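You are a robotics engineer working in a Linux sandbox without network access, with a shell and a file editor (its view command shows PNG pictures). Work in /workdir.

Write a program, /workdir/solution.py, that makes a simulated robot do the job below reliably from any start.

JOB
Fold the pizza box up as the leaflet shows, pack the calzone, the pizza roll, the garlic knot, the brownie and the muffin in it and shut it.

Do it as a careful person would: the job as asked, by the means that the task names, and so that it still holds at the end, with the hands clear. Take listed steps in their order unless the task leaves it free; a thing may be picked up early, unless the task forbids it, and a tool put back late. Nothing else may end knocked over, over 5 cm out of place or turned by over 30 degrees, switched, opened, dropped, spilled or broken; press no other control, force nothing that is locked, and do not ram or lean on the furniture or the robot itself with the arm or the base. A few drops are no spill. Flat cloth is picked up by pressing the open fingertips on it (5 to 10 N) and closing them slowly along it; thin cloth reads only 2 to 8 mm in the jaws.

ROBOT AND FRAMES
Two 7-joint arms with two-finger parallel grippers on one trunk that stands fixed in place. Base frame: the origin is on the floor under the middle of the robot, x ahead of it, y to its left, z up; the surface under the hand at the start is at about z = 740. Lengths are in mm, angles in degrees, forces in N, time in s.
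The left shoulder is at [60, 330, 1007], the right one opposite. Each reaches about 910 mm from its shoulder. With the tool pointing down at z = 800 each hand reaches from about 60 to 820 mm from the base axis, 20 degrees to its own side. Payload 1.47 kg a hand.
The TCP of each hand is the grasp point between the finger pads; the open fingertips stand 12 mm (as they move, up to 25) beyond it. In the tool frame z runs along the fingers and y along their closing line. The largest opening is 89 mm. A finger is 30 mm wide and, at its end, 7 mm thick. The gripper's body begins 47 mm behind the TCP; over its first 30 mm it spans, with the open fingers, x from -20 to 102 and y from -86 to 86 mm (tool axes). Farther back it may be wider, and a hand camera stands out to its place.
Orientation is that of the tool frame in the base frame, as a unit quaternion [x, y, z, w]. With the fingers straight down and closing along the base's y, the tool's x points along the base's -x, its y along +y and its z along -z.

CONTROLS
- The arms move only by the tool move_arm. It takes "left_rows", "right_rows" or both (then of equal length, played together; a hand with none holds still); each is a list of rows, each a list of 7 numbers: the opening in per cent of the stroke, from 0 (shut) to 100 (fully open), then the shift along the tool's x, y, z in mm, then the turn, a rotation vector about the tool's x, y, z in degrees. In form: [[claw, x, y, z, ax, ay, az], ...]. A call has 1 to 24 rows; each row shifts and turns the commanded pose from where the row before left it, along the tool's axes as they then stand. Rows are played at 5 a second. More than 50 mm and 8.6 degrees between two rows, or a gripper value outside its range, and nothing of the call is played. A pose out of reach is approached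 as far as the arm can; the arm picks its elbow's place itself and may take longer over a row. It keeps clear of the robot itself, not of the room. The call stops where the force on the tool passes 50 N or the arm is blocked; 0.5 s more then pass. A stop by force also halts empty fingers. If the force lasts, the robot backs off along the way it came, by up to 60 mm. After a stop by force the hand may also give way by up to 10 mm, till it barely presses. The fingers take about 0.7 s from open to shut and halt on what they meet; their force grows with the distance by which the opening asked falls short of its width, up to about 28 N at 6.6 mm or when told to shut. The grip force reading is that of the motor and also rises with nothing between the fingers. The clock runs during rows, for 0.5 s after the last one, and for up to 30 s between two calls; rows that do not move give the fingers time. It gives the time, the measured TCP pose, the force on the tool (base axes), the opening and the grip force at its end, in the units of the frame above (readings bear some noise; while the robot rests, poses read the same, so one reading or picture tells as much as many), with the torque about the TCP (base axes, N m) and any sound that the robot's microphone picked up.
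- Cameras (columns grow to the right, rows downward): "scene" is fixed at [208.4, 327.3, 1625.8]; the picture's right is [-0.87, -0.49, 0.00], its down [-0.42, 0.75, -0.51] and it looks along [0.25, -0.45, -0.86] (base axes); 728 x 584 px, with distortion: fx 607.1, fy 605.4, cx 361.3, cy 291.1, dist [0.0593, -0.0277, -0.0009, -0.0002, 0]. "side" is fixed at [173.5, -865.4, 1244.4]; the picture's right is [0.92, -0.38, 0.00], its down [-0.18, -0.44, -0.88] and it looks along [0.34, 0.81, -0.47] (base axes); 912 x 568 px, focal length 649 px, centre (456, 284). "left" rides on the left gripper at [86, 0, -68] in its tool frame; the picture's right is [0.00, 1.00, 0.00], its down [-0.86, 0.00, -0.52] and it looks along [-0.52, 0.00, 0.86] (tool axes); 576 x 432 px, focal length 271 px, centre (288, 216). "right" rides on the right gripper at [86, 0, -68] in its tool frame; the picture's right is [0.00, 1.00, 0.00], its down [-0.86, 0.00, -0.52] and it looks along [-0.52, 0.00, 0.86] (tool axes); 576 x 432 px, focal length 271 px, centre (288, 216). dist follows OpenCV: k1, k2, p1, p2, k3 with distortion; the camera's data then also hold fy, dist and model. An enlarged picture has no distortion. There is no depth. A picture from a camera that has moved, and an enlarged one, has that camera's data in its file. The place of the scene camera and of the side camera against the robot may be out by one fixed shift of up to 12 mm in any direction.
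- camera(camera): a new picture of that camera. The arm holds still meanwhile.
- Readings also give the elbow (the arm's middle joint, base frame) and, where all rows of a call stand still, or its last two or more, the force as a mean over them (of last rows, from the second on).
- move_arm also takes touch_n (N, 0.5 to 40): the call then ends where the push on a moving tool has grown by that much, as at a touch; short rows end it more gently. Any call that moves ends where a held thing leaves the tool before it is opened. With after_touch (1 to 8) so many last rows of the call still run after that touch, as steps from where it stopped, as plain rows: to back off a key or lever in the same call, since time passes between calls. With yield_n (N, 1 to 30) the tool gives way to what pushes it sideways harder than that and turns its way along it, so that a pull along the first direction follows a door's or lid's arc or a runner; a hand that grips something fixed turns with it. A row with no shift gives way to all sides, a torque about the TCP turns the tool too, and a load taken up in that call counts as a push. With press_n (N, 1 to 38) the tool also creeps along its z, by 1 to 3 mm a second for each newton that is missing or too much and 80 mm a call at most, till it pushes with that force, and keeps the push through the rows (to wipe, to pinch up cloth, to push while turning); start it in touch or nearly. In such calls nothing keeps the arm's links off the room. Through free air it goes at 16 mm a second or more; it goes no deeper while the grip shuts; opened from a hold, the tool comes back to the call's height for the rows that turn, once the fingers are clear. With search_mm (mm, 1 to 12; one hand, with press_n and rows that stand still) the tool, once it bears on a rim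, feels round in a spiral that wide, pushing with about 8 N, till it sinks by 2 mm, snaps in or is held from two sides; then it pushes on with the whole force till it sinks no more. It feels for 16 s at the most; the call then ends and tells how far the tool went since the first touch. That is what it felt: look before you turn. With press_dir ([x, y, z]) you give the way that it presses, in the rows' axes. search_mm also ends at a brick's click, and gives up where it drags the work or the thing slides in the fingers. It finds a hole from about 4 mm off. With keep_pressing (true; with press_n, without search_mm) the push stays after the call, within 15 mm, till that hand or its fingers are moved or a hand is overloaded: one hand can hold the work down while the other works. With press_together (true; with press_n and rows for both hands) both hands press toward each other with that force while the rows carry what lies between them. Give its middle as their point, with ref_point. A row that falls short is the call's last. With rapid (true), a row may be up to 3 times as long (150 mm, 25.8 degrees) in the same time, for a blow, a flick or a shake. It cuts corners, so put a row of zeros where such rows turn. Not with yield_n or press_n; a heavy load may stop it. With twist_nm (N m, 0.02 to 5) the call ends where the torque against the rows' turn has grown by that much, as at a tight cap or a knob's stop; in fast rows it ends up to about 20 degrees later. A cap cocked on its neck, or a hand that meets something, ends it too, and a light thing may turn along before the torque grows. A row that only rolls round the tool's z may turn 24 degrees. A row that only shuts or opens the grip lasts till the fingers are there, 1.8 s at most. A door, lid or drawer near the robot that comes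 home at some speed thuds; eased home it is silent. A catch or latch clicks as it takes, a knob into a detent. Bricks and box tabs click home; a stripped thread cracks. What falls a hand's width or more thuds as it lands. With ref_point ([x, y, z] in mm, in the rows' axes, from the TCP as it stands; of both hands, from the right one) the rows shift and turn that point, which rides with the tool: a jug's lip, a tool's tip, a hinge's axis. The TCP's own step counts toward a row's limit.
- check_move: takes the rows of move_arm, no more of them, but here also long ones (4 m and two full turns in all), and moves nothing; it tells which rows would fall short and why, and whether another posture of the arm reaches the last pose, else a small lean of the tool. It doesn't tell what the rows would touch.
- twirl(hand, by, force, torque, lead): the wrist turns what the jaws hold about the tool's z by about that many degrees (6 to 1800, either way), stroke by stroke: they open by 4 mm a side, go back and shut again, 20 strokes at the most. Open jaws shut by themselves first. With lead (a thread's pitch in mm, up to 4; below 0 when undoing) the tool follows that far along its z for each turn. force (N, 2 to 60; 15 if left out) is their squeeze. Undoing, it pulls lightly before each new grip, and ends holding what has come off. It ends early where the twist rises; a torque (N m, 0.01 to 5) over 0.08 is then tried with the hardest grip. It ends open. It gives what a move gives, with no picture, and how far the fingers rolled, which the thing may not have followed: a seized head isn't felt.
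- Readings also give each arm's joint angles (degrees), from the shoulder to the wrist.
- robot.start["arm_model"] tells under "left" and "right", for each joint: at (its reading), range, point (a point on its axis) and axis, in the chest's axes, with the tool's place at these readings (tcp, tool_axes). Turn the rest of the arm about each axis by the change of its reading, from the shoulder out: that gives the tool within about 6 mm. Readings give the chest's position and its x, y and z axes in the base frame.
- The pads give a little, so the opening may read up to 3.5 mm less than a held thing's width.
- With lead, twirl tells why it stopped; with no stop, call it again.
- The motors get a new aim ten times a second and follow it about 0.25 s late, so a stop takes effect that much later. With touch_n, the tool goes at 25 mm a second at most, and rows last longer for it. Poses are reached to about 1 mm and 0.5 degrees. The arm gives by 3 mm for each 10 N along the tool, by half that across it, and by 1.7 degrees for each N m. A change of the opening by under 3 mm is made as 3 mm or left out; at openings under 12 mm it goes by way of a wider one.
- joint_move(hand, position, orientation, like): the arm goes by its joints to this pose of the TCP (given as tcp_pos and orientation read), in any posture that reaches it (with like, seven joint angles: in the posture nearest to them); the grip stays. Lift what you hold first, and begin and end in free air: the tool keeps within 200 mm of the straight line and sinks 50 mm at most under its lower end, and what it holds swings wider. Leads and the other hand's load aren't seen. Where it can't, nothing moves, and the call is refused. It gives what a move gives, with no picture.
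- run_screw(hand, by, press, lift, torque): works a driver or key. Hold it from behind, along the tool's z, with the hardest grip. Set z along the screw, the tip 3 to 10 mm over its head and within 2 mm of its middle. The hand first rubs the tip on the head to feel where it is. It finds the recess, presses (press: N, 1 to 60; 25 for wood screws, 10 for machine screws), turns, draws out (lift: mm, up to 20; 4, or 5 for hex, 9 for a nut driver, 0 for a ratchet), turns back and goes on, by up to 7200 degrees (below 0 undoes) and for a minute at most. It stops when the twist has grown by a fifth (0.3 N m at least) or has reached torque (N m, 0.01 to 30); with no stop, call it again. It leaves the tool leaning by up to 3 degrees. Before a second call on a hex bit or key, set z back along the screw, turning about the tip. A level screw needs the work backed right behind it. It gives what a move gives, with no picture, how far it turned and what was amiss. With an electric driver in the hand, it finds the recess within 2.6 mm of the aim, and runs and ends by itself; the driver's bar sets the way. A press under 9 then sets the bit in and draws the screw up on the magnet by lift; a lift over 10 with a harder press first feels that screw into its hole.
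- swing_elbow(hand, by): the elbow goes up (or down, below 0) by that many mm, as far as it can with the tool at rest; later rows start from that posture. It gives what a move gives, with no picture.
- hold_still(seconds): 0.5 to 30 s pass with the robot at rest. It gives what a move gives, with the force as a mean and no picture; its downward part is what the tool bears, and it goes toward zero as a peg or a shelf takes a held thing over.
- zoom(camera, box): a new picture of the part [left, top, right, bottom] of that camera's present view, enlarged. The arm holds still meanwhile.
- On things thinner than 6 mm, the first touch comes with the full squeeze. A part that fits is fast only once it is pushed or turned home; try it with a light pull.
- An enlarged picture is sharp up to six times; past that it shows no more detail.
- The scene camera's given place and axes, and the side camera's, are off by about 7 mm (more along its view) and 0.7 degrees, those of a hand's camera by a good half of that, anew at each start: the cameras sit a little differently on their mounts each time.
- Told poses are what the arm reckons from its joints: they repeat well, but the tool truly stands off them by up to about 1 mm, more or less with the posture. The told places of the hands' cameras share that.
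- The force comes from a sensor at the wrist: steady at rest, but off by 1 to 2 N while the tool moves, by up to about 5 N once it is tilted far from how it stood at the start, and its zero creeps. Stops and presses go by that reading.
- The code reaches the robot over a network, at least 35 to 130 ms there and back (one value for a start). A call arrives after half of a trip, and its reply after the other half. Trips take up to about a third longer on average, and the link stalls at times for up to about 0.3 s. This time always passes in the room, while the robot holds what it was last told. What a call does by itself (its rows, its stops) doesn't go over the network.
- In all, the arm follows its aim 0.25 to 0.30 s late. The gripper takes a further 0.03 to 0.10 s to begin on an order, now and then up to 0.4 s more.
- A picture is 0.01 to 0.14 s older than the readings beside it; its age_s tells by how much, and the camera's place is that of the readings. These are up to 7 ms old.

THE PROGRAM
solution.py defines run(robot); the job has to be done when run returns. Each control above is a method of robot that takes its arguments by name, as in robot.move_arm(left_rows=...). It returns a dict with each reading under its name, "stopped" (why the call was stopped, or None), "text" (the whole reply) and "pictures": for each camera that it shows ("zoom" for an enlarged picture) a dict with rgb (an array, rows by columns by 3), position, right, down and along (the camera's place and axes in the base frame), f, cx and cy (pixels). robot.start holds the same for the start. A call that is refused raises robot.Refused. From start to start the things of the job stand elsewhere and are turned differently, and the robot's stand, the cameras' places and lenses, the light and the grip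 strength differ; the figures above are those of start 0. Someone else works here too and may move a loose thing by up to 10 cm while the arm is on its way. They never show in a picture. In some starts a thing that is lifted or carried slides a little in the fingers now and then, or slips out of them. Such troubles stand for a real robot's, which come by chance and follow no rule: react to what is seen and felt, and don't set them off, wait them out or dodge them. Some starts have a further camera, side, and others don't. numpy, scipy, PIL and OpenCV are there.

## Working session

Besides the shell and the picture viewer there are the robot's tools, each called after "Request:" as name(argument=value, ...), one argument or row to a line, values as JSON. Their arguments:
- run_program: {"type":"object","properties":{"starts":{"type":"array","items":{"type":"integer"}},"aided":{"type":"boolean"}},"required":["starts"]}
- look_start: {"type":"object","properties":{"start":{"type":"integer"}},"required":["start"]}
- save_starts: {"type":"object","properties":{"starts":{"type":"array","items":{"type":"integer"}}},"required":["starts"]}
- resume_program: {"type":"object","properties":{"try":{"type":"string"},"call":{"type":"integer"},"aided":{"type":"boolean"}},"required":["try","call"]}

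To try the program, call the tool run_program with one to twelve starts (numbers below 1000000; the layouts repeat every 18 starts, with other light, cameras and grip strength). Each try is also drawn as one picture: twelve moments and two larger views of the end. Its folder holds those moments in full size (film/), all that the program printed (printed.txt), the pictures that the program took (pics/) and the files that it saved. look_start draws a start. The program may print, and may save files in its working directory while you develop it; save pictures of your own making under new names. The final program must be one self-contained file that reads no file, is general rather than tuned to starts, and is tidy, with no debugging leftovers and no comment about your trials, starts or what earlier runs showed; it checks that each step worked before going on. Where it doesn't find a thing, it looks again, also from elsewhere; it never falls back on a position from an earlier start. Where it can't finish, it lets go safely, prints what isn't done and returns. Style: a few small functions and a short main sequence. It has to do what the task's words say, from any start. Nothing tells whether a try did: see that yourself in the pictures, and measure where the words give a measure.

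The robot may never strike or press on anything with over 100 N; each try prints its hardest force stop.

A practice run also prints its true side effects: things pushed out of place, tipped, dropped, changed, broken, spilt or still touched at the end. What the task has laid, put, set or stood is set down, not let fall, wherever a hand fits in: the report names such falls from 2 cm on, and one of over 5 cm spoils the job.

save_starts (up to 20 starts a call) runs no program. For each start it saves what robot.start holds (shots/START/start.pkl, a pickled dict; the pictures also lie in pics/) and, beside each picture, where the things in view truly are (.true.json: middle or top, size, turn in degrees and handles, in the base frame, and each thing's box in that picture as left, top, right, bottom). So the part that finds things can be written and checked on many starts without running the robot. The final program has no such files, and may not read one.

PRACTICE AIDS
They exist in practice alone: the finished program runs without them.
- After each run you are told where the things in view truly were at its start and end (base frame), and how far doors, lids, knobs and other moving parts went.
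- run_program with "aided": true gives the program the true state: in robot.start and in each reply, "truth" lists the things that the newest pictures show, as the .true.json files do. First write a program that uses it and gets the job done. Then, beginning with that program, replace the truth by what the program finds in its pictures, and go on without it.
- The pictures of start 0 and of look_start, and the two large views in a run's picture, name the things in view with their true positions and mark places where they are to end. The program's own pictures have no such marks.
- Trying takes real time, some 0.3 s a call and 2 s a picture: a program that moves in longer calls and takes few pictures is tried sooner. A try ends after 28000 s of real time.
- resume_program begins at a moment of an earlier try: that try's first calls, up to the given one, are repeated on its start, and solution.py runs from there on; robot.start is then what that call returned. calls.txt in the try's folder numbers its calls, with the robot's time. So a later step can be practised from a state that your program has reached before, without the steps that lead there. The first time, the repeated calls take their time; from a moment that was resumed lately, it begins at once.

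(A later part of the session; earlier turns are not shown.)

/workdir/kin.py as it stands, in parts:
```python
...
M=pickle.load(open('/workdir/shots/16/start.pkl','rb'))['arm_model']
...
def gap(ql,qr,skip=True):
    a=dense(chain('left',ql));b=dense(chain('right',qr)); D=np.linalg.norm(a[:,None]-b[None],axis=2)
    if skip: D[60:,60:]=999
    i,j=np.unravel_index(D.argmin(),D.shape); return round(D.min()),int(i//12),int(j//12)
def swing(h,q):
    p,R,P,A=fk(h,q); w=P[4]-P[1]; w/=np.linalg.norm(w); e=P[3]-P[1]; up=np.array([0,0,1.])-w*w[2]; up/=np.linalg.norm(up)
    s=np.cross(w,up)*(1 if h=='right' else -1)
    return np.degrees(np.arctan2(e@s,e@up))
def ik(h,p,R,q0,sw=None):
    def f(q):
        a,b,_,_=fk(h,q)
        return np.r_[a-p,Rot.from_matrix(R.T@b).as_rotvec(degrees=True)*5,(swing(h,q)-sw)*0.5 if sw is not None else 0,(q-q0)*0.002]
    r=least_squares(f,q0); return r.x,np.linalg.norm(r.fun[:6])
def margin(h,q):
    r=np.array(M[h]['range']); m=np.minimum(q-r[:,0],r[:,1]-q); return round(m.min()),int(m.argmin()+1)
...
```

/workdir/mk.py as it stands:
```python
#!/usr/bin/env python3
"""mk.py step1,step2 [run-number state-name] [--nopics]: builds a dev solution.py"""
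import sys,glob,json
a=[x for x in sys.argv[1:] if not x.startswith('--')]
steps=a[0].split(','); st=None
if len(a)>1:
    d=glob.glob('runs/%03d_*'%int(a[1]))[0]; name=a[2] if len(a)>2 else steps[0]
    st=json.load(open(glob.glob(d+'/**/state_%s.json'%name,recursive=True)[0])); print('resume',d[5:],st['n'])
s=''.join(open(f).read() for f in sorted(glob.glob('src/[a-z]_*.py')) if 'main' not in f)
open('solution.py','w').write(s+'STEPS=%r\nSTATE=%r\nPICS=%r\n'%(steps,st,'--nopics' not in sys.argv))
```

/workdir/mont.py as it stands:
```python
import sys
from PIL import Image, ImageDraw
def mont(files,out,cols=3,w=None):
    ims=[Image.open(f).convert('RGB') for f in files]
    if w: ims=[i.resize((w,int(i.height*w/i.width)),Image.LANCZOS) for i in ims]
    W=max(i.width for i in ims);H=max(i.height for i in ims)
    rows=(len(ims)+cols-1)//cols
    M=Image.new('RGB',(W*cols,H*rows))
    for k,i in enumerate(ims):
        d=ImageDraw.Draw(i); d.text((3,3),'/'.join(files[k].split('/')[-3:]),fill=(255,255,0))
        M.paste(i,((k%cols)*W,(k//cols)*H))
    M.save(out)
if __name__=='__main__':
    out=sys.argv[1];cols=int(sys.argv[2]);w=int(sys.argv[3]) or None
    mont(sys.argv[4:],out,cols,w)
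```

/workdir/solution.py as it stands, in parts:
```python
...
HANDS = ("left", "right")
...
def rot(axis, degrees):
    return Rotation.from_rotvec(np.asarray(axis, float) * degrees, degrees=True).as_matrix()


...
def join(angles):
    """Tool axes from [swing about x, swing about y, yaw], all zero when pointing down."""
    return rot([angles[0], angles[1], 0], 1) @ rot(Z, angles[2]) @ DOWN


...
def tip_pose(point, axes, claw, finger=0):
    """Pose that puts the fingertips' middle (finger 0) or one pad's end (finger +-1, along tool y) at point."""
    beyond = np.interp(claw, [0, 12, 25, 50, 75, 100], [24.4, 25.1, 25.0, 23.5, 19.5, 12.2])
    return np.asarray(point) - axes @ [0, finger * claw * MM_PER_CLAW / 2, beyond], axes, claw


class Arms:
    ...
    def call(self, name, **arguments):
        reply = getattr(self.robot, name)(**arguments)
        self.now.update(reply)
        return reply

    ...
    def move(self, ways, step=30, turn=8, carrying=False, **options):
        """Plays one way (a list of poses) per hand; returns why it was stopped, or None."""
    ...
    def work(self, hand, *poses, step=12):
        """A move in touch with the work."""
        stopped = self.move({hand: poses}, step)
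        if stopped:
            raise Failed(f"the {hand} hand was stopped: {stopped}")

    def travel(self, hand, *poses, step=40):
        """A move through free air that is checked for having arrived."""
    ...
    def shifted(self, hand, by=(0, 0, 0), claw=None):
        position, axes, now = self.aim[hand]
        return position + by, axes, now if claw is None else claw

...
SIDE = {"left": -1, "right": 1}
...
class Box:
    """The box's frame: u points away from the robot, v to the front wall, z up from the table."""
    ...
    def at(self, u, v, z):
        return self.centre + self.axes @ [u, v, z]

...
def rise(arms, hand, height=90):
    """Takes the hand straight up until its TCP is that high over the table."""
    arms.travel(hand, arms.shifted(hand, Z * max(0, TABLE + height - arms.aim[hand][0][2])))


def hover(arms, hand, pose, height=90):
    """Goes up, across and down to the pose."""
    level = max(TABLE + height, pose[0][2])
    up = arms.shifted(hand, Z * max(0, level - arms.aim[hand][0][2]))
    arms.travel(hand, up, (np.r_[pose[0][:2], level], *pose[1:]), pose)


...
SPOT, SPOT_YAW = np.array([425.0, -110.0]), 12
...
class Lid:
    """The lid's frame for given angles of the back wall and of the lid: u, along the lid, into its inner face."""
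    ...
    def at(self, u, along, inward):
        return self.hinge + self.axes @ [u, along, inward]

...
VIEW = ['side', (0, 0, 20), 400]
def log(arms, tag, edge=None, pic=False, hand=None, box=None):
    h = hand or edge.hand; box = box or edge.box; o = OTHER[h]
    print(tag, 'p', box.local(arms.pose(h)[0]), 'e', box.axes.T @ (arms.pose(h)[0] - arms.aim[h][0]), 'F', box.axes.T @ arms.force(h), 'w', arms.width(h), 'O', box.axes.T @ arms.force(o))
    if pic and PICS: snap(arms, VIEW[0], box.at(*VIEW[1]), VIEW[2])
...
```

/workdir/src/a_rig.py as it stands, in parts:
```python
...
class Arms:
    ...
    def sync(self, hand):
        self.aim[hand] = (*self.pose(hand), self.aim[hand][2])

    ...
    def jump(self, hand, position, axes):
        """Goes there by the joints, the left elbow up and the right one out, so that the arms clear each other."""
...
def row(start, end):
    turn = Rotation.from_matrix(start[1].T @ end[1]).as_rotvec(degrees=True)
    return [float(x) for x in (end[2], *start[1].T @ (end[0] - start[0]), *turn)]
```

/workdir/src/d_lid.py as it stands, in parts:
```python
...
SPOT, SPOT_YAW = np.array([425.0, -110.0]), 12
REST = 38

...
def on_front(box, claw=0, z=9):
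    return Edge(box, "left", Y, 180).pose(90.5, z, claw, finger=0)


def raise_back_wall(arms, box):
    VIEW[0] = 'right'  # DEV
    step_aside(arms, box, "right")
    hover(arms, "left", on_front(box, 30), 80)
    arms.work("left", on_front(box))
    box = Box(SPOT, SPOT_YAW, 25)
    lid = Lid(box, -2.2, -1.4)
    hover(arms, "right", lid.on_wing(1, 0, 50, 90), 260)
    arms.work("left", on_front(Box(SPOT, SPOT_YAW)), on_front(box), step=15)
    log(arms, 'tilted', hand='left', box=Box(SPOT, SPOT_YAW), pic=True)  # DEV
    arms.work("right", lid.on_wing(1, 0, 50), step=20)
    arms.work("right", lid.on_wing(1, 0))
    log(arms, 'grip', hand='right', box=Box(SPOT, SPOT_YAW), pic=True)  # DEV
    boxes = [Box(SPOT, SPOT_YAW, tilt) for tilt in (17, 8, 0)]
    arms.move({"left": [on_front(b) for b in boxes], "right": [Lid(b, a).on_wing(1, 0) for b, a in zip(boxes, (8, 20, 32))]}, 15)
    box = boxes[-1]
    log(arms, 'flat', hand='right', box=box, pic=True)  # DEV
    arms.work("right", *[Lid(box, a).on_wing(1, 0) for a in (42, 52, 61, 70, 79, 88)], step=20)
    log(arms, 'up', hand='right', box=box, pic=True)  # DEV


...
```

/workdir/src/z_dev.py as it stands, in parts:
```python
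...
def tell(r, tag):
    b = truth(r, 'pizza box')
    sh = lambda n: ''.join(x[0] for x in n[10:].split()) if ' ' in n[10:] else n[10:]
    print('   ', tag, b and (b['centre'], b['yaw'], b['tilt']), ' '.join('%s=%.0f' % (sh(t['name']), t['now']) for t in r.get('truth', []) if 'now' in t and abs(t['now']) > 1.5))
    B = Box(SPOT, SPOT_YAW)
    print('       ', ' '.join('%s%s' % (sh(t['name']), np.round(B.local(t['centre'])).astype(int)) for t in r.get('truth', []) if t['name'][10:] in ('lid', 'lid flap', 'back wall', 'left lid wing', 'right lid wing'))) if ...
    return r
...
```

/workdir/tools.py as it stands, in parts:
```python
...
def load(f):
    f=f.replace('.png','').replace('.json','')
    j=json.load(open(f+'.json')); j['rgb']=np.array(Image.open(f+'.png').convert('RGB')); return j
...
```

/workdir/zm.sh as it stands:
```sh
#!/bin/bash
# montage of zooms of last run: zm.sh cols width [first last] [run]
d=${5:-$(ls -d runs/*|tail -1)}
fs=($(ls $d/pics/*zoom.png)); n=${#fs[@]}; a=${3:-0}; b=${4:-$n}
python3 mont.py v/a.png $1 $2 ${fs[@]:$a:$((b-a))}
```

View /workdir/v/a.png

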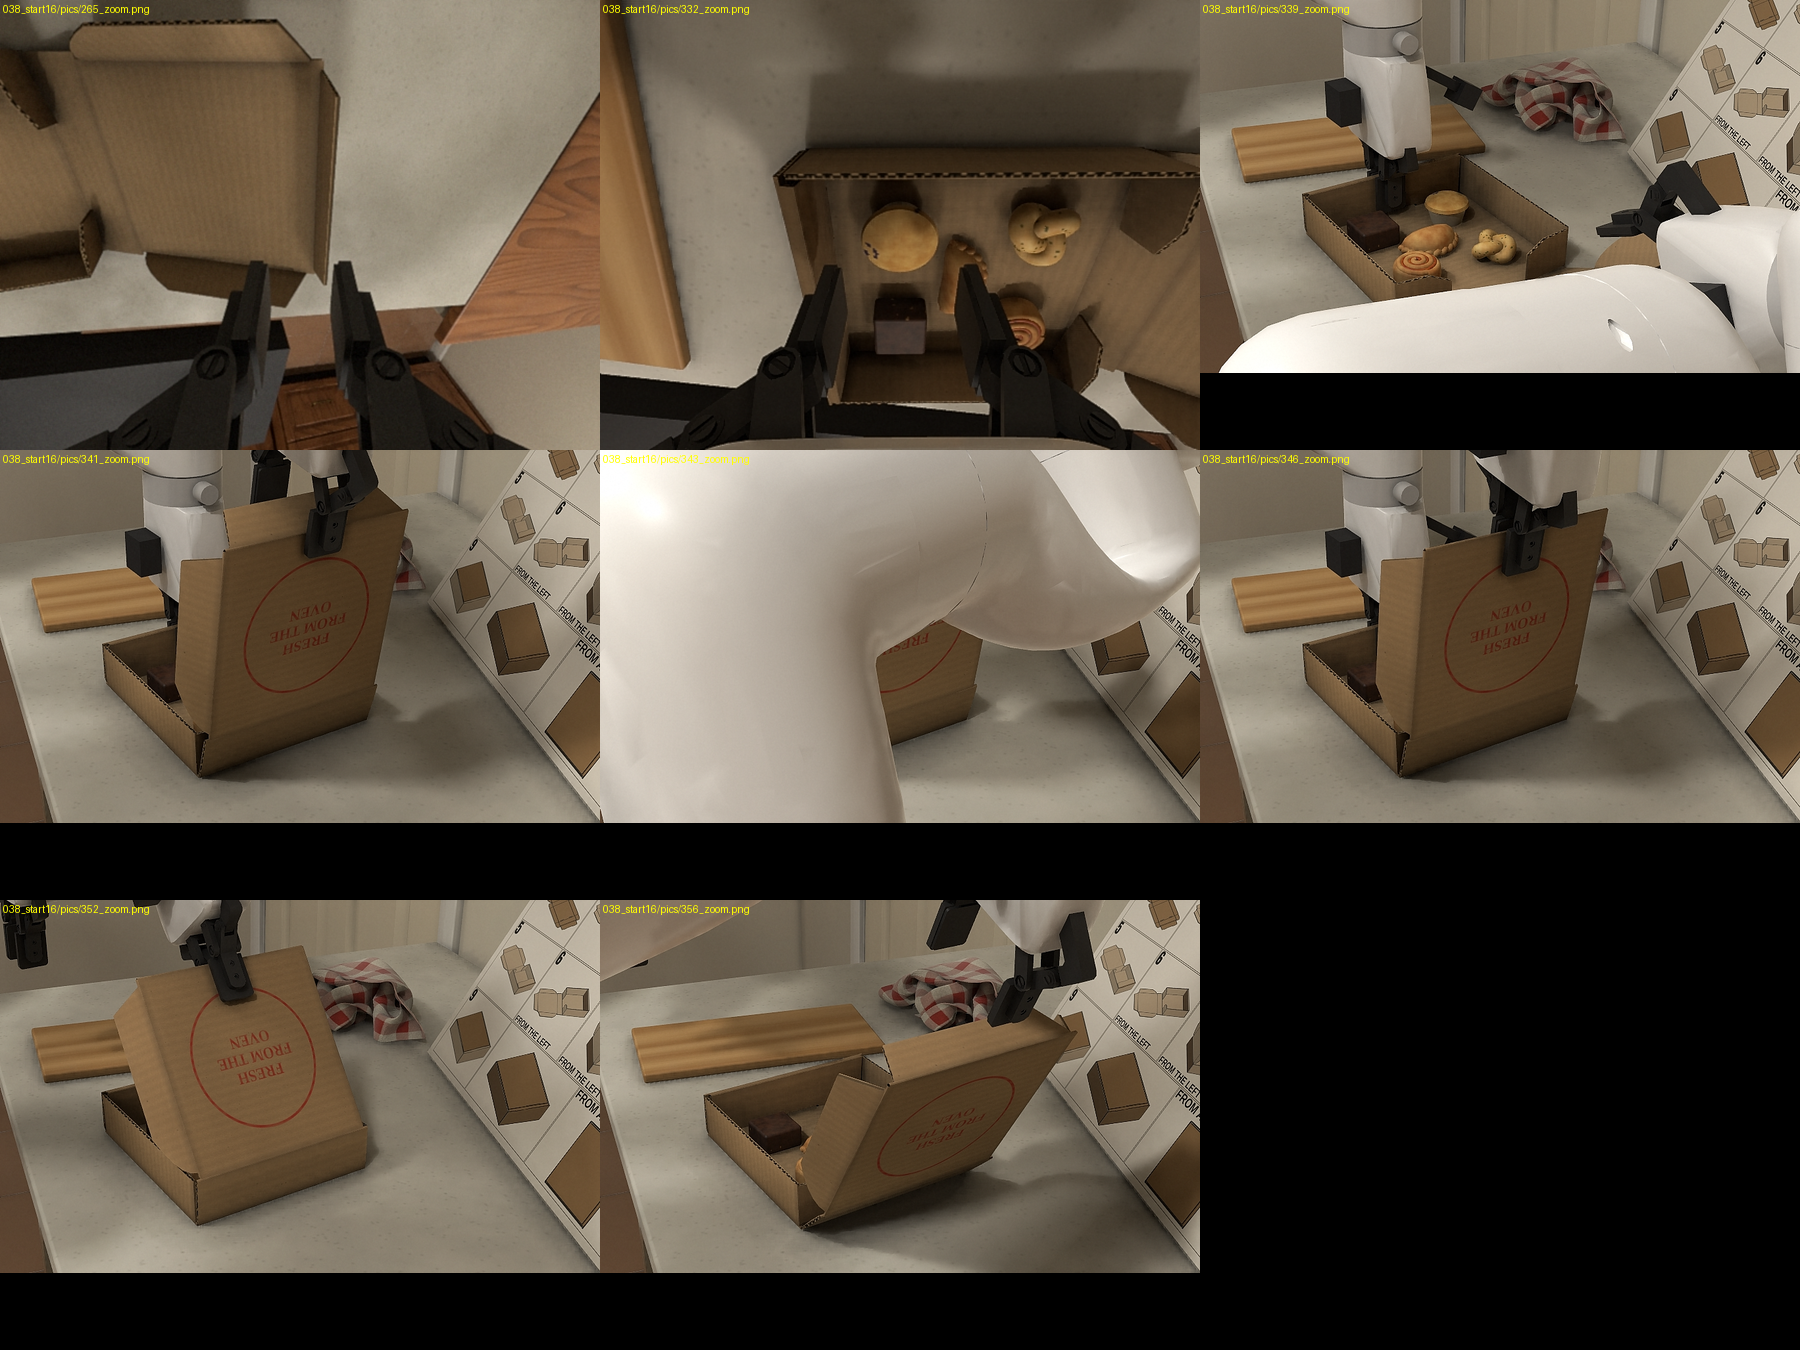

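```bash
cd /workdir && cat > src/f_shut.py <<'E'


# ---------------------------------------------------------------- shutting

def at_wing(box, hand, back, lid, out):
    """The pose with a corner of the shut fingertips that far out beside the hand's wing."""
    side = SIDE[hand]
    axes = box.axes @ rot(Y, 22 * side) @ join([0, 0, -90 - 90 * side])
    return tip_pose(Lid(box, back, lid).at(side * out, 135, 24) + 15 * axes[:, 0], axes, 0)


def guide_wings(arms, box):
    """Pushes both wings in and leads the lid down by them until they are inside the side walls."""
    VIEW[0] = 'side'; VIEW[1] = (0, -50, 80); VIEW[2] = 450  # DEV
    box = Box(SPOT, SPOT_YAW)
    def both(*way, step):
        return arms.move({h: [at_wing(box, h, *place) for place in way] for h in HANDS}, step)
    for hand in ("right", "left"):
        hover(arms, hand, at_wing(box, hand, 44, 17, 118), 270)
    log(arms, 'beside', hand='right', box=box, pic=True)  # DEV
    both((44, 17, 102), (44, 17, 78), step=6)
    log(arms, 'in', hand='right', box=box, pic=True)  # DEV
    for way in ([(58, 23, 78), (72, 30, 78), (84, 37, 78)], [(88, 47, 78)], [(88, 57, 78), (88, 67, 78)], [(88, 76, 78)]):
        both(*way, step=10)
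        log(arms, 'arc', hand='right', box=box, pic=True)  # DEV
    both((88, 76, 110), step=8)
    log(arms, 'out', hand='right', box=box, pic=True)  # DEV


def press_lid(arms, box):
    VIEW[0] = 'side'; VIEW[1] = (0, -50, 80); VIEW[2] = 450  # DEV
    box = Box(SPOT, SPOT_YAW)
    arms.travel("right", arms.shifted("right", box.axes @ [20, -150, 100]))
    axes = box.axes @ join([0, 0, 0])
    hover(arms, "left", tip_pose(box.at(0, 50, 110), axes, 0), 150)
    for z in (70, 55, 44):
        arms.work("left", tip_pose(box.at(0, 50, z), axes, 0), step=4)
        log(arms, 'press', hand='left', box=box, pic=True)  # DEV
    arms.call("hold_still", seconds=6)
    rise(arms, "left", 150)
    log(arms, 'free', hand='left', box=box, pic=True)  # DEV
    arms.call("hold_still", seconds=10)
    log(arms, 'free', hand='left', box=box, pic=True)  # DEV
E
./mk.py guide_wings,press_lid 38 end
python3 - <<'E'
exec(open('solution.py').read())
import kin
box=Box(SPOT,SPOT_YAW)
qr=np.array([-48.9,71.1,81.6,118.0,-76.6,74.1,200.1]); ql=np.array([50,0,0,110,0,70,-120.])
for a in [(44,17,118),(44,17,78),(72,30,78),(88,57,78),(88,76,110)]:
    L=at_wing(box,'left',*a);R=at_wing(box,'right',*a)
    ql,el=kin.ik('left',L[0],L[1],ql); qr,er=kin.ik('right',R[0],R[1],qr,60)
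    print(a,L[0],R[0],ql,round(el),qr,round(er),kin.gap(ql,qr,False),kin.margin('left',ql),kin.margin('right',qr))
print(kin.M['left']['range'])
E
```

```text
resume 038_start16 304
(44, 17, 118) [ 322. -305.  918.] [ 598. -246.  918.] [ 79.  47.  -7.  59. -17.  73. -89.] 0 [-29.  60.  74.  69. -48. 108.  24.] 0 (98, 5, 0) (62, 4) (58, 2)
(44, 17, 78) [ 361. -297.  918.] [ 559. -255.  918.] [ 75.  48.  -8.  58. -17.  72. -93.] 0 [-39.  57.  80.  83. -46. 105.  28.] 0 (135, 4, 1) (61, 4) (61, 2)
(72, 30, 78) [ 338. -186.  926.] [ 535. -144.  926.] [ 76.  22.  -9.  98. -22.  58. -88.] 0 [-27.  57.  79.  81. -42. 104.  38.] 0 (204, 5, 1) (83, 4) (61, 2)
(88, 57, 78) [ 320. -103.  859.] [518. -61. 859.] [ 76.  13. -10. 123. -29.  44. -81.] 0 [-17.  63.  74.  81. -44.  96.  45.] 0 (247, 6, 6) (58, 4) (55, 2)
(88, 76, 110) [286. -98. 816.] [547. -42. 816.] [ 79.  15. -10. 127. -32.  38. -74.] 0 [ -9.  68.  68.  71. -47.  95.  42.] 0 (232, 4, 0) (54, 4) (50, 2)
[[-175.0, 175.0], [-116.0, 118.0], [-175.0, 175.0], [-3.0, 181.0], [-175.0, 175.0], [-95.0, 178.0], [-175.0, 175.0]]
```

```bash
cd /workdir && python3 - <<'E'
s=open('src/d_lid.py').read()
s=s.replace('''    arms.work("left", on_front(box))
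    lid = Lid(box, 27)
''','''    arms.work("left", on_front(box))
    box = Box(SHUT, SHUT_YAW)
    arms.work("left", on_front(box))
    lid = Lid(box, 27)
''').replace("REST = 38","SHUT, SHUT_YAW = np.array([440.0, -75.0]), -3\nREST = 38")
s=s.replace("pic=True)  # DEV\n    arms.work(\"right\", *[Lid(box, back).astride","pic=False)  # DEV\n    arms.work(\"right\", *[Lid(box, back).astride")
for t in ('lifted','poised','pinched'): s=s.replace("'%s', hand='right', box=box, pic=True"%t,"'%s', hand='right', box=box, pic=False"%t)
s=s.replace("143, 9)","143, 10.5)")
open('src/d_lid.py','w').write(s)
s=open('src/f_shut.py').read().replace('SPOT','SHUT'); open('src/f_shut.py','w').write(s)
s=open('src/z_dev.py').read().replace("B = Box(SPOT, SPOT_YAW)","B = Box(b['centre'], b['yaw'] % 360 - 180) if b else Box(SPOT, SPOT_YAW)"); open('src/z_dev.py','w').write(s)
E
./mk.py tuck_flap,guide_wings,press_lid 38
python3 - <<'E'
exec(open('solution.py').read())
import kin
box=Box(SHUT,SHUT_YAW)
qr=np.array([-48.9,71.1,81.6,118.0,-76.6,74.1,200.1]); ql=np.array([50,0,0,110,0,70,-120.])
for a in [(44,17,118),(44,17,78),(72,30,78),(88,57,78),(88,76,110)]:
    L=at_wing(box,'left',*a);R=at_wing(box,'right',*a)
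    ql,el=kin.ik('left',L[0],L[1],ql); qr,er=kin.ik('right',R[0],R[1],qr,60)
    print(a,L[0],R[0],ql,round(el),qr,round(er),kin.gap(ql,qr,False),kin.margin('left',ql),kin.margin('right',qr))
E
```

```text
resume 038_start16 281
(44, 17, 118) [ 290. -237.  918.] [ 572. -252.  918.] [ 74.  25.   1.  96. -26.  55. -94.] 0 [-39.  58.  78.  80. -43. 103.  40.] 0 (181, 5, 0) (81, 7) (60, 2)
(44, 17, 78) [ 330. -239.  918.] [ 532. -249.  918.] [ 71.  27.   0.  92. -25.  55. -99.] 0 [-48.  56.  83.  92. -41.  99.  44.] 0 (213, 5, 0) (76, 7) (62, 2)
(72, 30, 78) [ 336. -125.  926.] [ 538. -136.  926.] [  67.    8.   -2.  118.  -27.   46. -101.] 0 [-30.  57.  79.  82. -39.  99.  52.] 0 (247, 6, 6) (63, 4) (61, 2)
(88, 57, 78) [341. -41. 859.] [542. -51. 859.] [ 64.   2.  -6. 138. -35.  32. -97.] 0 [-16.  64.  72.  76. -42.  93.  56.] 0 (247, 6, 6) (43, 4) (54, 2)
(88, 76, 110) [309. -27. 816.] [575. -41. 816.] [ 65.   4.  -6. 143. -44.  26. -85.] 0 [ -8.  70.  67.  64. -44.  93.  51.] 0 (311, 6, 6) (38, 4) (48, 2)
```

Request:
resume_program(
  try="038_start16",
  call=281,
  aided=true,
)

```text
start 16: the program ran to its end; ended at 425 s after 25 calls; force stops 0; side effects: none; picture: runs/039_start16/film.png
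truly, at the start (base frame, mm): pizza box middle [397.0, -127.0, 741.0], turned 165.0 degrees; calzone middle [320.0, 193.0, 764.0], turned -93.0 degrees; pizza box inside top [397.0, -129.0, 743.0], turned 165.0 degrees; pizza roll middle [422.0, 191.0, 763.0], turned -93.0 degrees; garlic knot middle [524.0, 186.0, 763.0], turned -93.0 degrees; brownie middle [368.0, 122.0, 763.0], turned -93.0 degrees; muffin middle [470.0, 117.0, 766.0], turned -93.0 degrees; dishtowel middle [677.0, 156.0, 768.0], its own corners [[634.0, 176.0, 741.0], [664.0, 237.0, 766.0], [632.0, 220.0, 768.0], [717.0, 38.0, 754.0]], 16% lying open; pizza box right side middle [291.0, -98.0, 741.0], turned to 0.0 degrees (shut 90.0, open 0.0); pizza box back wall middle [367.0, -239.0, 741.0], turned to -0.0 degrees (shut 90.0, open 0.0); bread board middle [420.0, 155.0, 746.0], turned -93.0 degrees; pizza box right back ear middle [260.0, -209.0, 741.0], turned to 0.0 degrees (shut 90.0, open 0.0); pizza box left side middle [504.0, -157.0, 741.0], turned to 0.0 degrees (shut 90.0, open 0.0); pizza box front wall middle [428.0, -16.0, 741.0], turned to -0.0 degrees (shut 90.0, open 0.0); pizza box right front ear middle [322.0, 16.0, 741.0], turned to -0.0 degrees (shut 90.0, open 0.0); pizza box wall top middle [435.0, 8.0, 741.0], turned to 0.0 degrees (shut 90.0, open 0.0)
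truly, at the end (base frame, mm): pizza box middle [439.0, -80.0, 741.0], turned 177.0 degrees; calzone middle [438.0, -82.0, 755.0], turned -96.0 degrees; pizza box inside top [439.0, -82.0, 743.0], turned 177.0 degrees; pizza roll middle [395.0, -121.0, 754.0], turned -92.0 degrees; garlic knot middle [479.0, -125.0, 754.0], turned -93.0 degrees; brownie middle [399.0, -36.0, 754.0], turned -93.0 degrees; muffin middle [484.0, -40.0, 757.0], turned -92.0 degrees; pizza box left lid wing middle [524.0, -245.0, 858.0], turned to 60.2 degrees (shut 90.0, open 0.0); pizza box lid flap middle [430.0, -281.0, 930.0], turned to 99.9 degrees (shut 90.0, open 0.0); pizza box lid middle [431.0, -251.0, 848.0], turned to 15.4 degrees (shut 90.0, open 0.0); pizza box right lid wing middle [339.0, -236.0, 858.0], turned to 60.0 degrees (shut 90.0, open 0.0); pizza box left back ear middle [500.0, -177.0, 764.0], turned to 84.5 degrees (shut 90.0, open 0.0); pizza box leaflet middle [766.0, -204.0, 873.0], turned -100.0 degrees; pizza box back wall middle [434.0, -190.0, 756.0], turned to 43.6 degrees (shut 90.0, open 0.0); pizza box left side middle [529.0, -85.0, 763.0], turned to 88.4 degrees (shut 90.0, open 0.0); pizza box right back ear middle [370.0, -170.0, 763.0], turned to 84.6 degrees (shut 90.0, open 0.0)
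truly, parts that move: pizza box right side turns from 90 (shut) to 0 (open) degrees: 0 at the start, 0 to 88.6 on the way, 88.6 at the end; pizza box back wall turns from 90 (shut) to 0 (open) degrees: -0 at the start, -0 to 81.6 on the way, 43.6 at the end; pizza box right back ear turns from 90 (shut) to 0 (open) degrees: 0 at the start, 0 to 88.8 on the way, 84.6 at the end; pizza box left side turns from 90 (shut) to 0 (open) degrees: 0 at the start, 0 to 88.5 on the way, 88.4 at the end; pizza box front wall turns from 90 (shut) to 0 (open) degrees: -0 at the start, -0 to 89.6 on the way, 89.5 at the end; pizza box right front ear turns from 90 (shut) to 0 (open) degrees: -0 at the start, -0 to -0 on the way, -0 at the end; pizza box wall top turns from 90 (shut) to 0 (open) degrees: 0 at the start, 0 to 80.1 on the way, 77.9 at the end; pizza box inner wall turns from 90 (shut) to 0 (open) degrees: 100.5 at the start, 100.1 to 101.5 on the way, 101 at the end
== tuck_flap call 281 t 378.1
astride p [   0.3 -280.7  113.8] e [ 0.3  0.8 -0.1] F [-0.9  0.4  0.3] w 80.4 O [ 0.4 -0.6  1.1]
lifted p [ -0.  -99.1 225.1] e [-0.   0.6 -0.3] F [-0.6 -0.2  0. ] w 69.5 O [ 0.8 -0.5  1.1]
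poised p [  -0.3 -142.1  238.9] e [-0.3  0.1  0.2] F [-1.  -0.3  0.3] w 40.9 O [ 0.5 -0.7  1. ]
pinched p [   0.6 -125.9  212.3] e [0.6 0.3 2.1] F [-0.1 -0.7  3.9] w 12.3 O [-0.5 -0.   1.1]
hinge p [ -0.9  12.1 174.4] e [-0.9  0.5  0.2] F [-1.  -0.3  1.4] w 12.3 O [0.  0.  1.2]
     ([440.0, -64.0, 741.0], 177.0, 0) lf=166 lid=34 llw=60 rlw=60 wt=78 iw=101 ls=88 rs=89 fw=90
        lf[  0   1 175] lid[  0 -43 118] llw[ 93 -29 112] rlw[-93 -30 112]
free p [  -0.3 -203.   252.7] e [-0.3  0.3 -0.7] F [-0.5  0.3  0.1] w 70.5 O [-0.2 -0.5  1.2]
     ([439.0, -80.0, 741.0], 177.0, 0) lf=100 lid=15 rlw=60 llw=60 wt=78 fw=90 iw=101 bw=44 rbe=85
        lf[   2 -201  190] lid[   1 -171  108] rlw[ -92 -161  118] llw[  94 -160  118] bw[   1 -110   16]
== guide_wings call 300 t 414.1
SHORT left [ 5.4 22.6 95.1] 9.351911194751374 [75.1, 16.4, -1.9, 92.2, -20.9, 65.2, -92.8]
SHORT left [ 5.5 23.1 95. ] 9.445872053343809 [75.0, 16.3, -1.9, 92.3, -20.9, 65.1, -92.7]
SHORT left [ 5.5 23.1 95. ] 9.445872053343809 [75.0, 16.3, -1.9, 92.3, -20.9, 65.1, -92.7]
FAILED the left hand does not reach [ 290. -237.  918.]
```

```bash
cd /workdir && cat > src/y_exp.py <<'E'

def why(arms, box):
    box = Box(SHUT, SHUT_YAW)
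    print(arms.now['right_joint angles'], arms.now['left_joint angles'], arms.now['right_elbow'], arms.now['left_elbow'])
    arms.sync('left')
    print(arms.robot.check_move(left_rows=[row(arms.aim['left'], at_wing(box, 'left', 44, 17, 118))])['text'])
E
python3 - <<'E'
import json
st=json.load(open('runs/039_start16/state_guide_wings.json')) if __import__('os').path.exists('runs/039_start16/state_guide_wings.json') else None
print(st and st['n'])
E
./mk.py why 39 guide_wings; tail -3 runs/039_start16/calls.txt
```

```text
300
resume 039_start16 300
304 423.5 s move_arm
305 424.4 s move_arm
306 425.2 s move_arm
```

Request:
resume_program(
  try="039_start16",
  call=306,
  aided=true,
)

```text
start 16: the program ran to its end; ended at 425 s after 2 calls; force stops 0; side effects: none; picture: runs/040_start16/film.png
truly, at the start (base frame, mm): pizza box middle [397.0, -127.0, 741.0], turned 165.0 degrees; calzone middle [320.0, 193.0, 764.0], turned -93.0 degrees; pizza box inside top [397.0, -129.0, 743.0], turned 165.0 degrees; pizza roll middle [422.0, 191.0, 763.0], turned -93.0 degrees; garlic knot middle [524.0, 186.0, 763.0], turned -93.0 degrees; brownie middle [368.0, 122.0, 763.0], turned -93.0 degrees; muffin middle [470.0, 117.0, 766.0], turned -93.0 degrees; dishtowel middle [677.0, 156.0, 768.0], its own corners [[634.0, 176.0, 741.0], [664.0, 237.0, 766.0], [632.0, 220.0, 768.0], [717.0, 38.0, 754.0]], 16% lying open; pizza box right side middle [291.0, -98.0, 741.0], turned to 0.0 degrees (shut 90.0, open 0.0); pizza box back wall middle [367.0, -239.0, 741.0], turned to -0.0 degrees (shut 90.0, open 0.0); bread board middle [420.0, 155.0, 746.0], turned -93.0 degrees; pizza box right back ear middle [260.0, -209.0, 741.0], turned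 to 0.0 degrees (shut 90.0, open 0.0); pizza box left side middle [504.0, -157.0, 741.0], turned to 0.0 degrees (shut 90.0, open 0.0); pizza box front wall middle [428.0, -16.0, 741.0], turned to -0.0 degrees (shut 90.0, open 0.0); pizza box right front ear middle [322.0, 16.0, 741.0], turned to -0.0 degrees (shut 90.0, open 0.0); pizza box wall top middle [435.0, 8.0, 741.0], turned to 0.0 degrees (shut 90.0, open 0.0)
truly, at the end (base frame, mm): pizza box middle [439.0, -80.0, 741.0], turned 177.0 degrees; calzone middle [438.0, -82.0, 755.0], turned -96.0 degrees; pizza box inside top [439.0, -82.0, 743.0], turned 177.0 degrees; pizza roll middle [395.0, -121.0, 754.0], turned -92.0 degrees; garlic knot middle [479.0, -125.0, 754.0], turned -93.0 degrees; brownie middle [399.0, -36.0, 754.0], turned -93.0 degrees; muffin middle [484.0, -40.0, 757.0], turned -92.0 degrees; pizza box left lid wing middle [524.0, -245.0, 858.0], turned to 60.2 degrees (shut 90.0, open 0.0); pizza box lid flap middle [430.0, -281.0, 930.0], turned to 99.9 degrees (shut 90.0, open 0.0); pizza box lid middle [431.0, -251.0, 848.0], turned to 15.4 degrees (shut 90.0, open 0.0); pizza box right lid wing middle [339.0, -236.0, 858.0], turned to 60.0 degrees (shut 90.0, open 0.0); pizza box left back ear middle [500.0, -177.0, 764.0], turned to 84.5 degrees (shut 90.0, open 0.0); pizza box leaflet middle [766.0, -204.0, 873.0], turned -100.0 degrees; pizza box back wall middle [434.0, -190.0, 756.0], turned to 43.6 degrees (shut 90.0, open 0.0); pizza box left side middle [529.0, -85.0, 763.0], turned to 88.4 degrees (shut 90.0, open 0.0); pizza box right back ear middle [370.0, -170.0, 763.0], turned to 84.6 degrees (shut 90.0, open 0.0)
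truly, parts that move: pizza box right side turns from 90 (shut) to 0 (open) degrees: 0 at the start, 0 to 88.6 on the way, 88.6 at the end; pizza box back wall turns from 90 (shut) to 0 (open) degrees: -0 at the start, -0 to 81.6 on the way, 43.6 at the end; pizza box right back ear turns from 90 (shut) to 0 (open) degrees: 0 at the start, 0 to 88.8 on the way, 84.6 at the end; pizza box left side turns from 90 (shut) to 0 (open) degrees: 0 at the start, 0 to 88.5 on the way, 88.4 at the end; pizza box front wall turns from 90 (shut) to 0 (open) degrees: -0 at the start, -0 to 89.6 on the way, 89.5 at the end; pizza box right front ear turns from 90 (shut) to 0 (open) degrees: -0 at the start, -0 to -0 on the way, -0 at the end; pizza box wall top turns from 90 (shut) to 0 (open) degrees: 0 at the start, 0 to 79.1 on the way, 77.9 at the end; pizza box left front ear turns from 90 (shut) to 0 (open) degrees: 89.5 at the start, 89.5 to 89.6 on the way, 89.5 at the end
== why call 300 t 425.2
[-17.3, 34.0, 33.2, 82.2, -11.3, 90.2, 19.5] [75.0, 16.3, -1.9, 92.3, -20.9, 65.1, -92.7] [260.0, -362.2, 1225.0] [96.0, 201.9, 1273.0]
left hand would fall short: row 1 (row 1: the arm would meet the other arm; short by 98.0 mm and 10.0 degrees; no clear posture reaches the last pose from here; it does with the tool turned by [-14.0, 1.0, -6.0] degrees about the base axes)
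== end call 302 t 425.2
```

View /workdir/runs/039_start16/film.png

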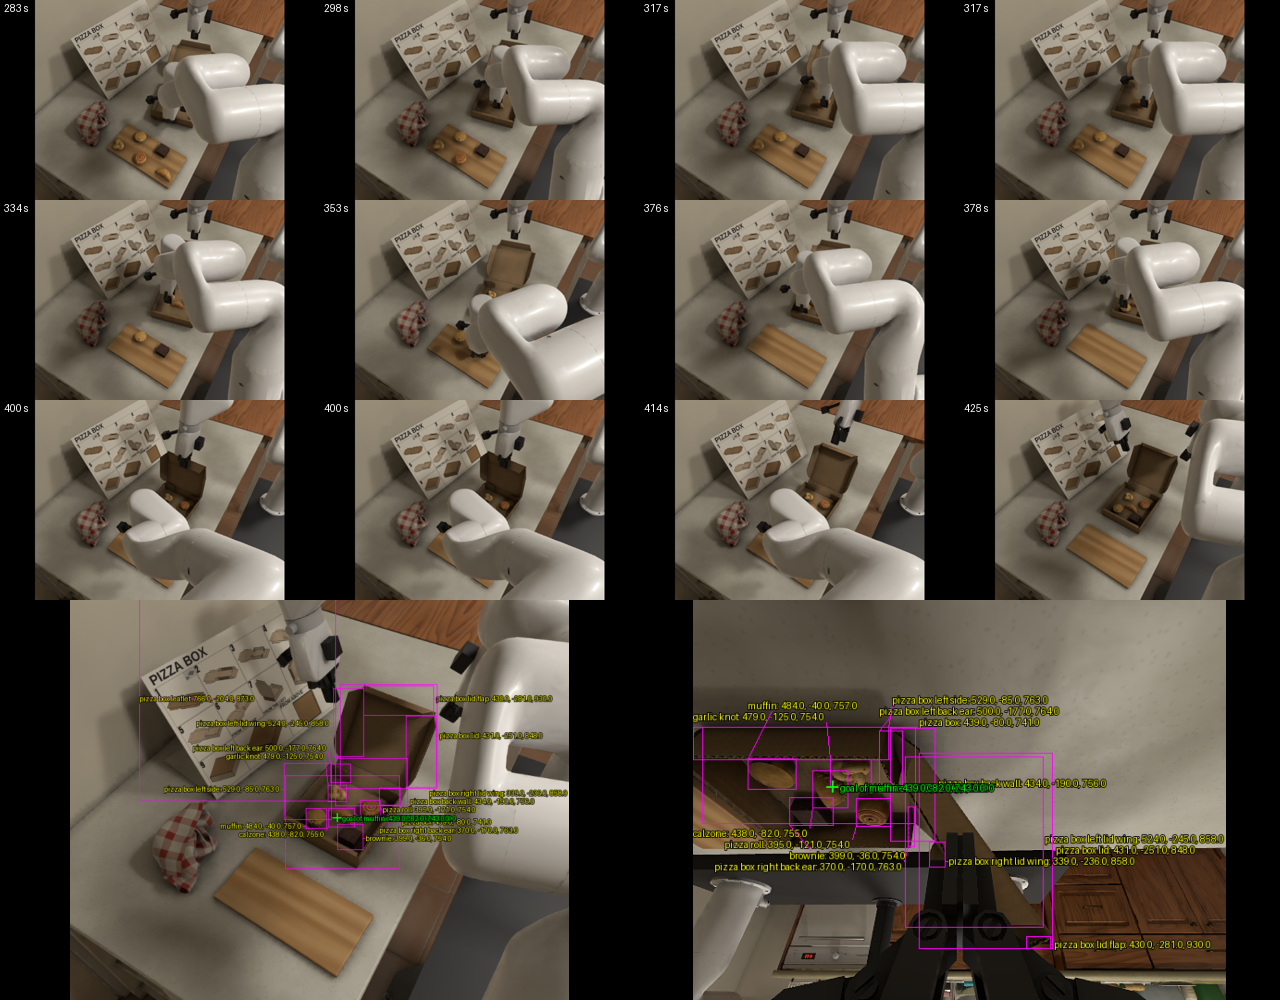

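```bash
cd /workdir && rm src/y_exp.py && python3 - <<'E'
s=open('src/f_shut.py').read()
s=s.replace('''    box = Box(SHUT, SHUT_YAW)
    def both''','''    def both''')
s=s.replace('''    for hand in ("right", "left"):
''','''    above = at_wing(box, "right", 44, 17, 118)
    arms.jump("right", above[0] + 100 * Z, above[1])
    for hand in ("right", "left"):
''')
s=s.replace('''    box = Box(SHUT, SHUT_YAW)
    arms.travel''','''    arms.travel''')
open('src/f_shut.py','w').write(s)
E
./mk.py guide_wings,press_lid 39
```

```text
resume 039_start16 300
```

Request:
resume_program(
  try="039_start16",
  call=300,
  aided=true,
)

```text
start 16: the program ran to its end; ended at 427 s after 7 calls; force stops 0; side effects: none; picture: runs/041_start16/film.png
truly, at the start (base frame, mm): pizza box middle [397.0, -127.0, 741.0], turned 165.0 degrees; calzone middle [320.0, 193.0, 764.0], turned -93.0 degrees; pizza box inside top [397.0, -129.0, 743.0], turned 165.0 degrees; pizza roll middle [422.0, 191.0, 763.0], turned -93.0 degrees; garlic knot middle [524.0, 186.0, 763.0], turned -93.0 degrees; brownie middle [368.0, 122.0, 763.0], turned -93.0 degrees; muffin middle [470.0, 117.0, 766.0], turned -93.0 degrees; dishtowel middle [677.0, 156.0, 768.0], its own corners [[634.0, 176.0, 741.0], [664.0, 237.0, 766.0], [632.0, 220.0, 768.0], [717.0, 38.0, 754.0]], 16% lying open; pizza box right side middle [291.0, -98.0, 741.0], turned to 0.0 degrees (shut 90.0, open 0.0); pizza box back wall middle [367.0, -239.0, 741.0], turned to -0.0 degrees (shut 90.0, open 0.0); bread board middle [420.0, 155.0, 746.0], turned -93.0 degrees; pizza box right back ear middle [260.0, -209.0, 741.0], turned to 0.0 degrees (shut 90.0, open 0.0); pizza box left side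 middle [504.0, -157.0, 741.0], turned to 0.0 degrees (shut 90.0, open 0.0); pizza box front wall middle [428.0, -16.0, 741.0], turned to -0.0 degrees (shut 90.0, open 0.0); pizza box right front ear middle [322.0, 16.0, 741.0], turned to -0.0 degrees (shut 90.0, open 0.0); pizza box wall top middle [435.0, 8.0, 741.0], turned to 0.0 degrees (shut 90.0, open 0.0)
truly, at the end (base frame, mm): pizza box middle [439.0, -80.0, 741.0], turned 177.0 degrees; calzone middle [438.0, -82.0, 755.0], turned -96.0 degrees; pizza box inside top [439.0, -82.0, 743.0], turned 177.0 degrees; pizza roll middle [395.0, -121.0, 754.0], turned -92.0 degrees; garlic knot middle [479.0, -125.0, 754.0], turned -93.0 degrees; brownie middle [399.0, -36.0, 754.0], turned -93.0 degrees; muffin middle [484.0, -40.0, 757.0], turned -92.0 degrees; pizza box left lid wing middle [524.0, -245.0, 858.0], turned to 60.2 degrees (shut 90.0, open 0.0); pizza box lid flap middle [430.0, -281.0, 930.0], turned to 99.9 degrees (shut 90.0, open 0.0); pizza box lid middle [431.0, -251.0, 848.0], turned to 15.4 degrees (shut 90.0, open 0.0); pizza box right lid wing middle [339.0, -236.0, 858.0], turned to 60.0 degrees (shut 90.0, open 0.0); pizza box left back ear middle [500.0, -177.0, 764.0], turned to 84.5 degrees (shut 90.0, open 0.0); pizza box leaflet middle [766.0, -204.0, 873.0], turned -100.0 degrees; pizza box back wall middle [434.0, -190.0, 756.0], turned to 43.6 degrees (shut 90.0, open 0.0); pizza box left side middle [529.0, -85.0, 763.0], turned to 88.4 degrees (shut 90.0, open 0.0); pizza box right back ear middle [370.0, -170.0, 763.0], turned to 84.6 degrees (shut 90.0, open 0.0)
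truly, parts that move: pizza box right side turns from 90 (shut) to 0 (open) degrees: 0 at the start, 0 to 88.6 on the way, 88.6 at the end; pizza box back wall turns from 90 (shut) to 0 (open) degrees: -0 at the start, -0 to 81.6 on the way, 43.6 at the end; pizza box right back ear turns from 90 (shut) to 0 (open) degrees: 0 at the start, 0 to 88.8 on the way, 84.6 at the end; pizza box left side turns from 90 (shut) to 0 (open) degrees: 0 at the start, 0 to 88.5 on the way, 88.4 at the end; pizza box front wall turns from 90 (shut) to 0 (open) degrees: -0 at the start, -0 to 89.6 on the way, 89.5 at the end; pizza box right front ear turns from 90 (shut) to 0 (open) degrees: -0 at the start, -0 to -0 on the way, -0 at the end; pizza box wall top turns from 90 (shut) to 0 (open) degrees: 0 at the start, 0 to 79.1 on the way, 77.9 at the end; pizza box left front ear turns from 90 (shut) to 0 (open) degrees: 89.5 at the start, 89.5 to 89.6 on the way, 89.5 at the end
== guide_wings call 300 t 414.2
SHORT left [ 8.5 41.5 95. ] 16.958566098129648 [74.9, 14.2, -2.8, 94.9, -19.6, 64.6, -86.5]
SHORT left [ 8.4 42.  94.9] 16.958566098129648 [74.8, 14.1, -2.8, 95.1, -19.6, 64.6, -86.5]
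SHORT left [ 8.4 42.  95. ] 16.958566098129648 [74.8, 14.2, -2.8, 95.1, -19.6, 64.6, -86.5]
FAILED the left hand does not reach [ 289. -242.  918.]
```

```bash
cd /workdir && ./zm.sh 4 450
```

```text
(no output)
```

View /workdir/v/a.png

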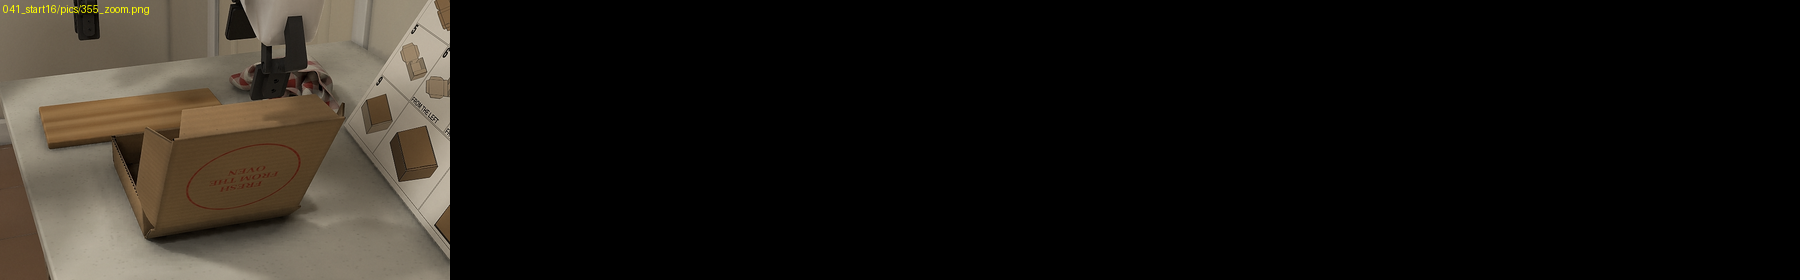

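```bash
cd /workdir && sed -i 's/axes = box.axes @ rot(Y, 22 \* side)/axes = box.axes @ rot(X, 22 * side) @ rot(Y, 22 * side)/' src/f_shut.py && ./mk.py guide_wings,press_lid 39 && python3 - <<'E'
exec(open('solution.py').read())
import kin
print(kin.gap([75.0, 16.3, -1.9, 92.3, -20.9, 65.1, -92.7],[-17.3, 34.0, 33.2, 82.2, -11.3, 90.2, 19.5],False), kin.swing('right',[-17.3, 34.0, 33.2, 82.2, -11.3, 90.2, 19.5]))
box=Box(SHUT,SHUT_YAW)
for sw in (20,60):
  qr=np.array([-48.9,71.1,81.6,118.0,-76.6,74.1,200.1]); ql=np.array([50,0,0,110,0,70,-120.])
  for a in [(44,17,118),(44,17,78),(72,30,78),(88,57,78),(88,76,110)]:
    L=at_wing(box,'left',*a);R=at_wing(box,'right',*a)
    ql,el=kin.ik('left',L[0],L[1],ql); qr,er=kin.ik('right',R[0],R[1],qr,sw)
    print(a,L[0],R[0],ql,round(el),qr,round(er),kin.gap(ql,qr,False),kin.margin('left',ql),kin.margin('right',qr))
E
```

```text
resume 039_start16 300
(160, 5, 1) 18.69753636198929
(44, 17, 118) [ 291. -230.  917.] [ 572. -258.  917.] [ 71.  14.  -2. 118. -31.  22. -83.] 0 [-29.  34.  37.  87.   4.  84.   3.] 0 (226, 5, 0) (63, 4) (84, 2)
(44, 17, 78) [ 331. -233.  917.] [ 532. -256.  917.] [ 66.  17.  -1. 115. -27.  21. -90.] 0 [-39.  28.  45.  99.   5.  80.   3.] 0 (253, 6, 6) (66, 4) (82, 4)
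(72, 30, 78) [ 337. -119.  925.] [ 538. -142.  925.] [ 63.  -0.  -5. 137. -25.  15. -98.] 0 [-24.  29.  42.  96.   8.  77.  13.] 0 (253, 6, 6) (44, 4) (85, 4)
(88, 57, 78) [341. -35. 858.] [542. -58. 858.] [ 55.  -1. -10. 150. -50.  -0. -84.] 0 [-8. 37. 34. 94.  9. 67. 17.] 0 (253, 6, 6) (31, 4) (81, 2)
(88, 76, 110) [310. -21. 814.] [575. -47. 814.] [  45.    5.   -0.  144. -111.   -1.  -23.] 0 [-2. 46. 28. 84.  9. 67. 15.] 0 (316, 6, 6) (37, 4) (72, 2)
(44, 17, 118) [ 291. -230.  917.] [ 572. -258.  917.] [ 71.  14.  -2. 118. -31.  22. -83.] 0 [-51.  59.  78.  86. -28.  90.  26.] 0 (237, 6, 0) (63, 4) (59, 2)
(44, 17, 78) [ 331. -233.  917.] [ 532. -256.  917.] [ 66.  17.  -1. 115. -27.  21. -90.] 0 [-60.  58.  83.  98. -28.  87.  28.] 0 (253, 6, 6) (66, 4) (60, 2)
(72, 30, 78) [ 337. -119.  925.] [ 538. -142.  925.] [ 63.  -0.  -5. 137. -25.  15. -98.] 0 [-46.  58.  82.  95. -27.  82.  38.] 0 (253, 6, 6) (44, 4) (60, 2)
(88, 57, 78) [341. -35. 858.] [542. -58. 858.] [ 55.  -1. -10. 150. -50.  -0. -84.] 0 [-32.  63.  74.  92. -31.  73.  42.] 0 (253, 6, 6) (31, 4) (55, 2)
(88, 76, 110) [310. -21. 814.] [575. -47. 814.] [  45.    5.   -0.  144. -111.   -1.  -23.] 0 [-24.  68.  68.  82. -33.  73.  39.] 0 (316, 6, 6) (37, 4) (50, 2)
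```

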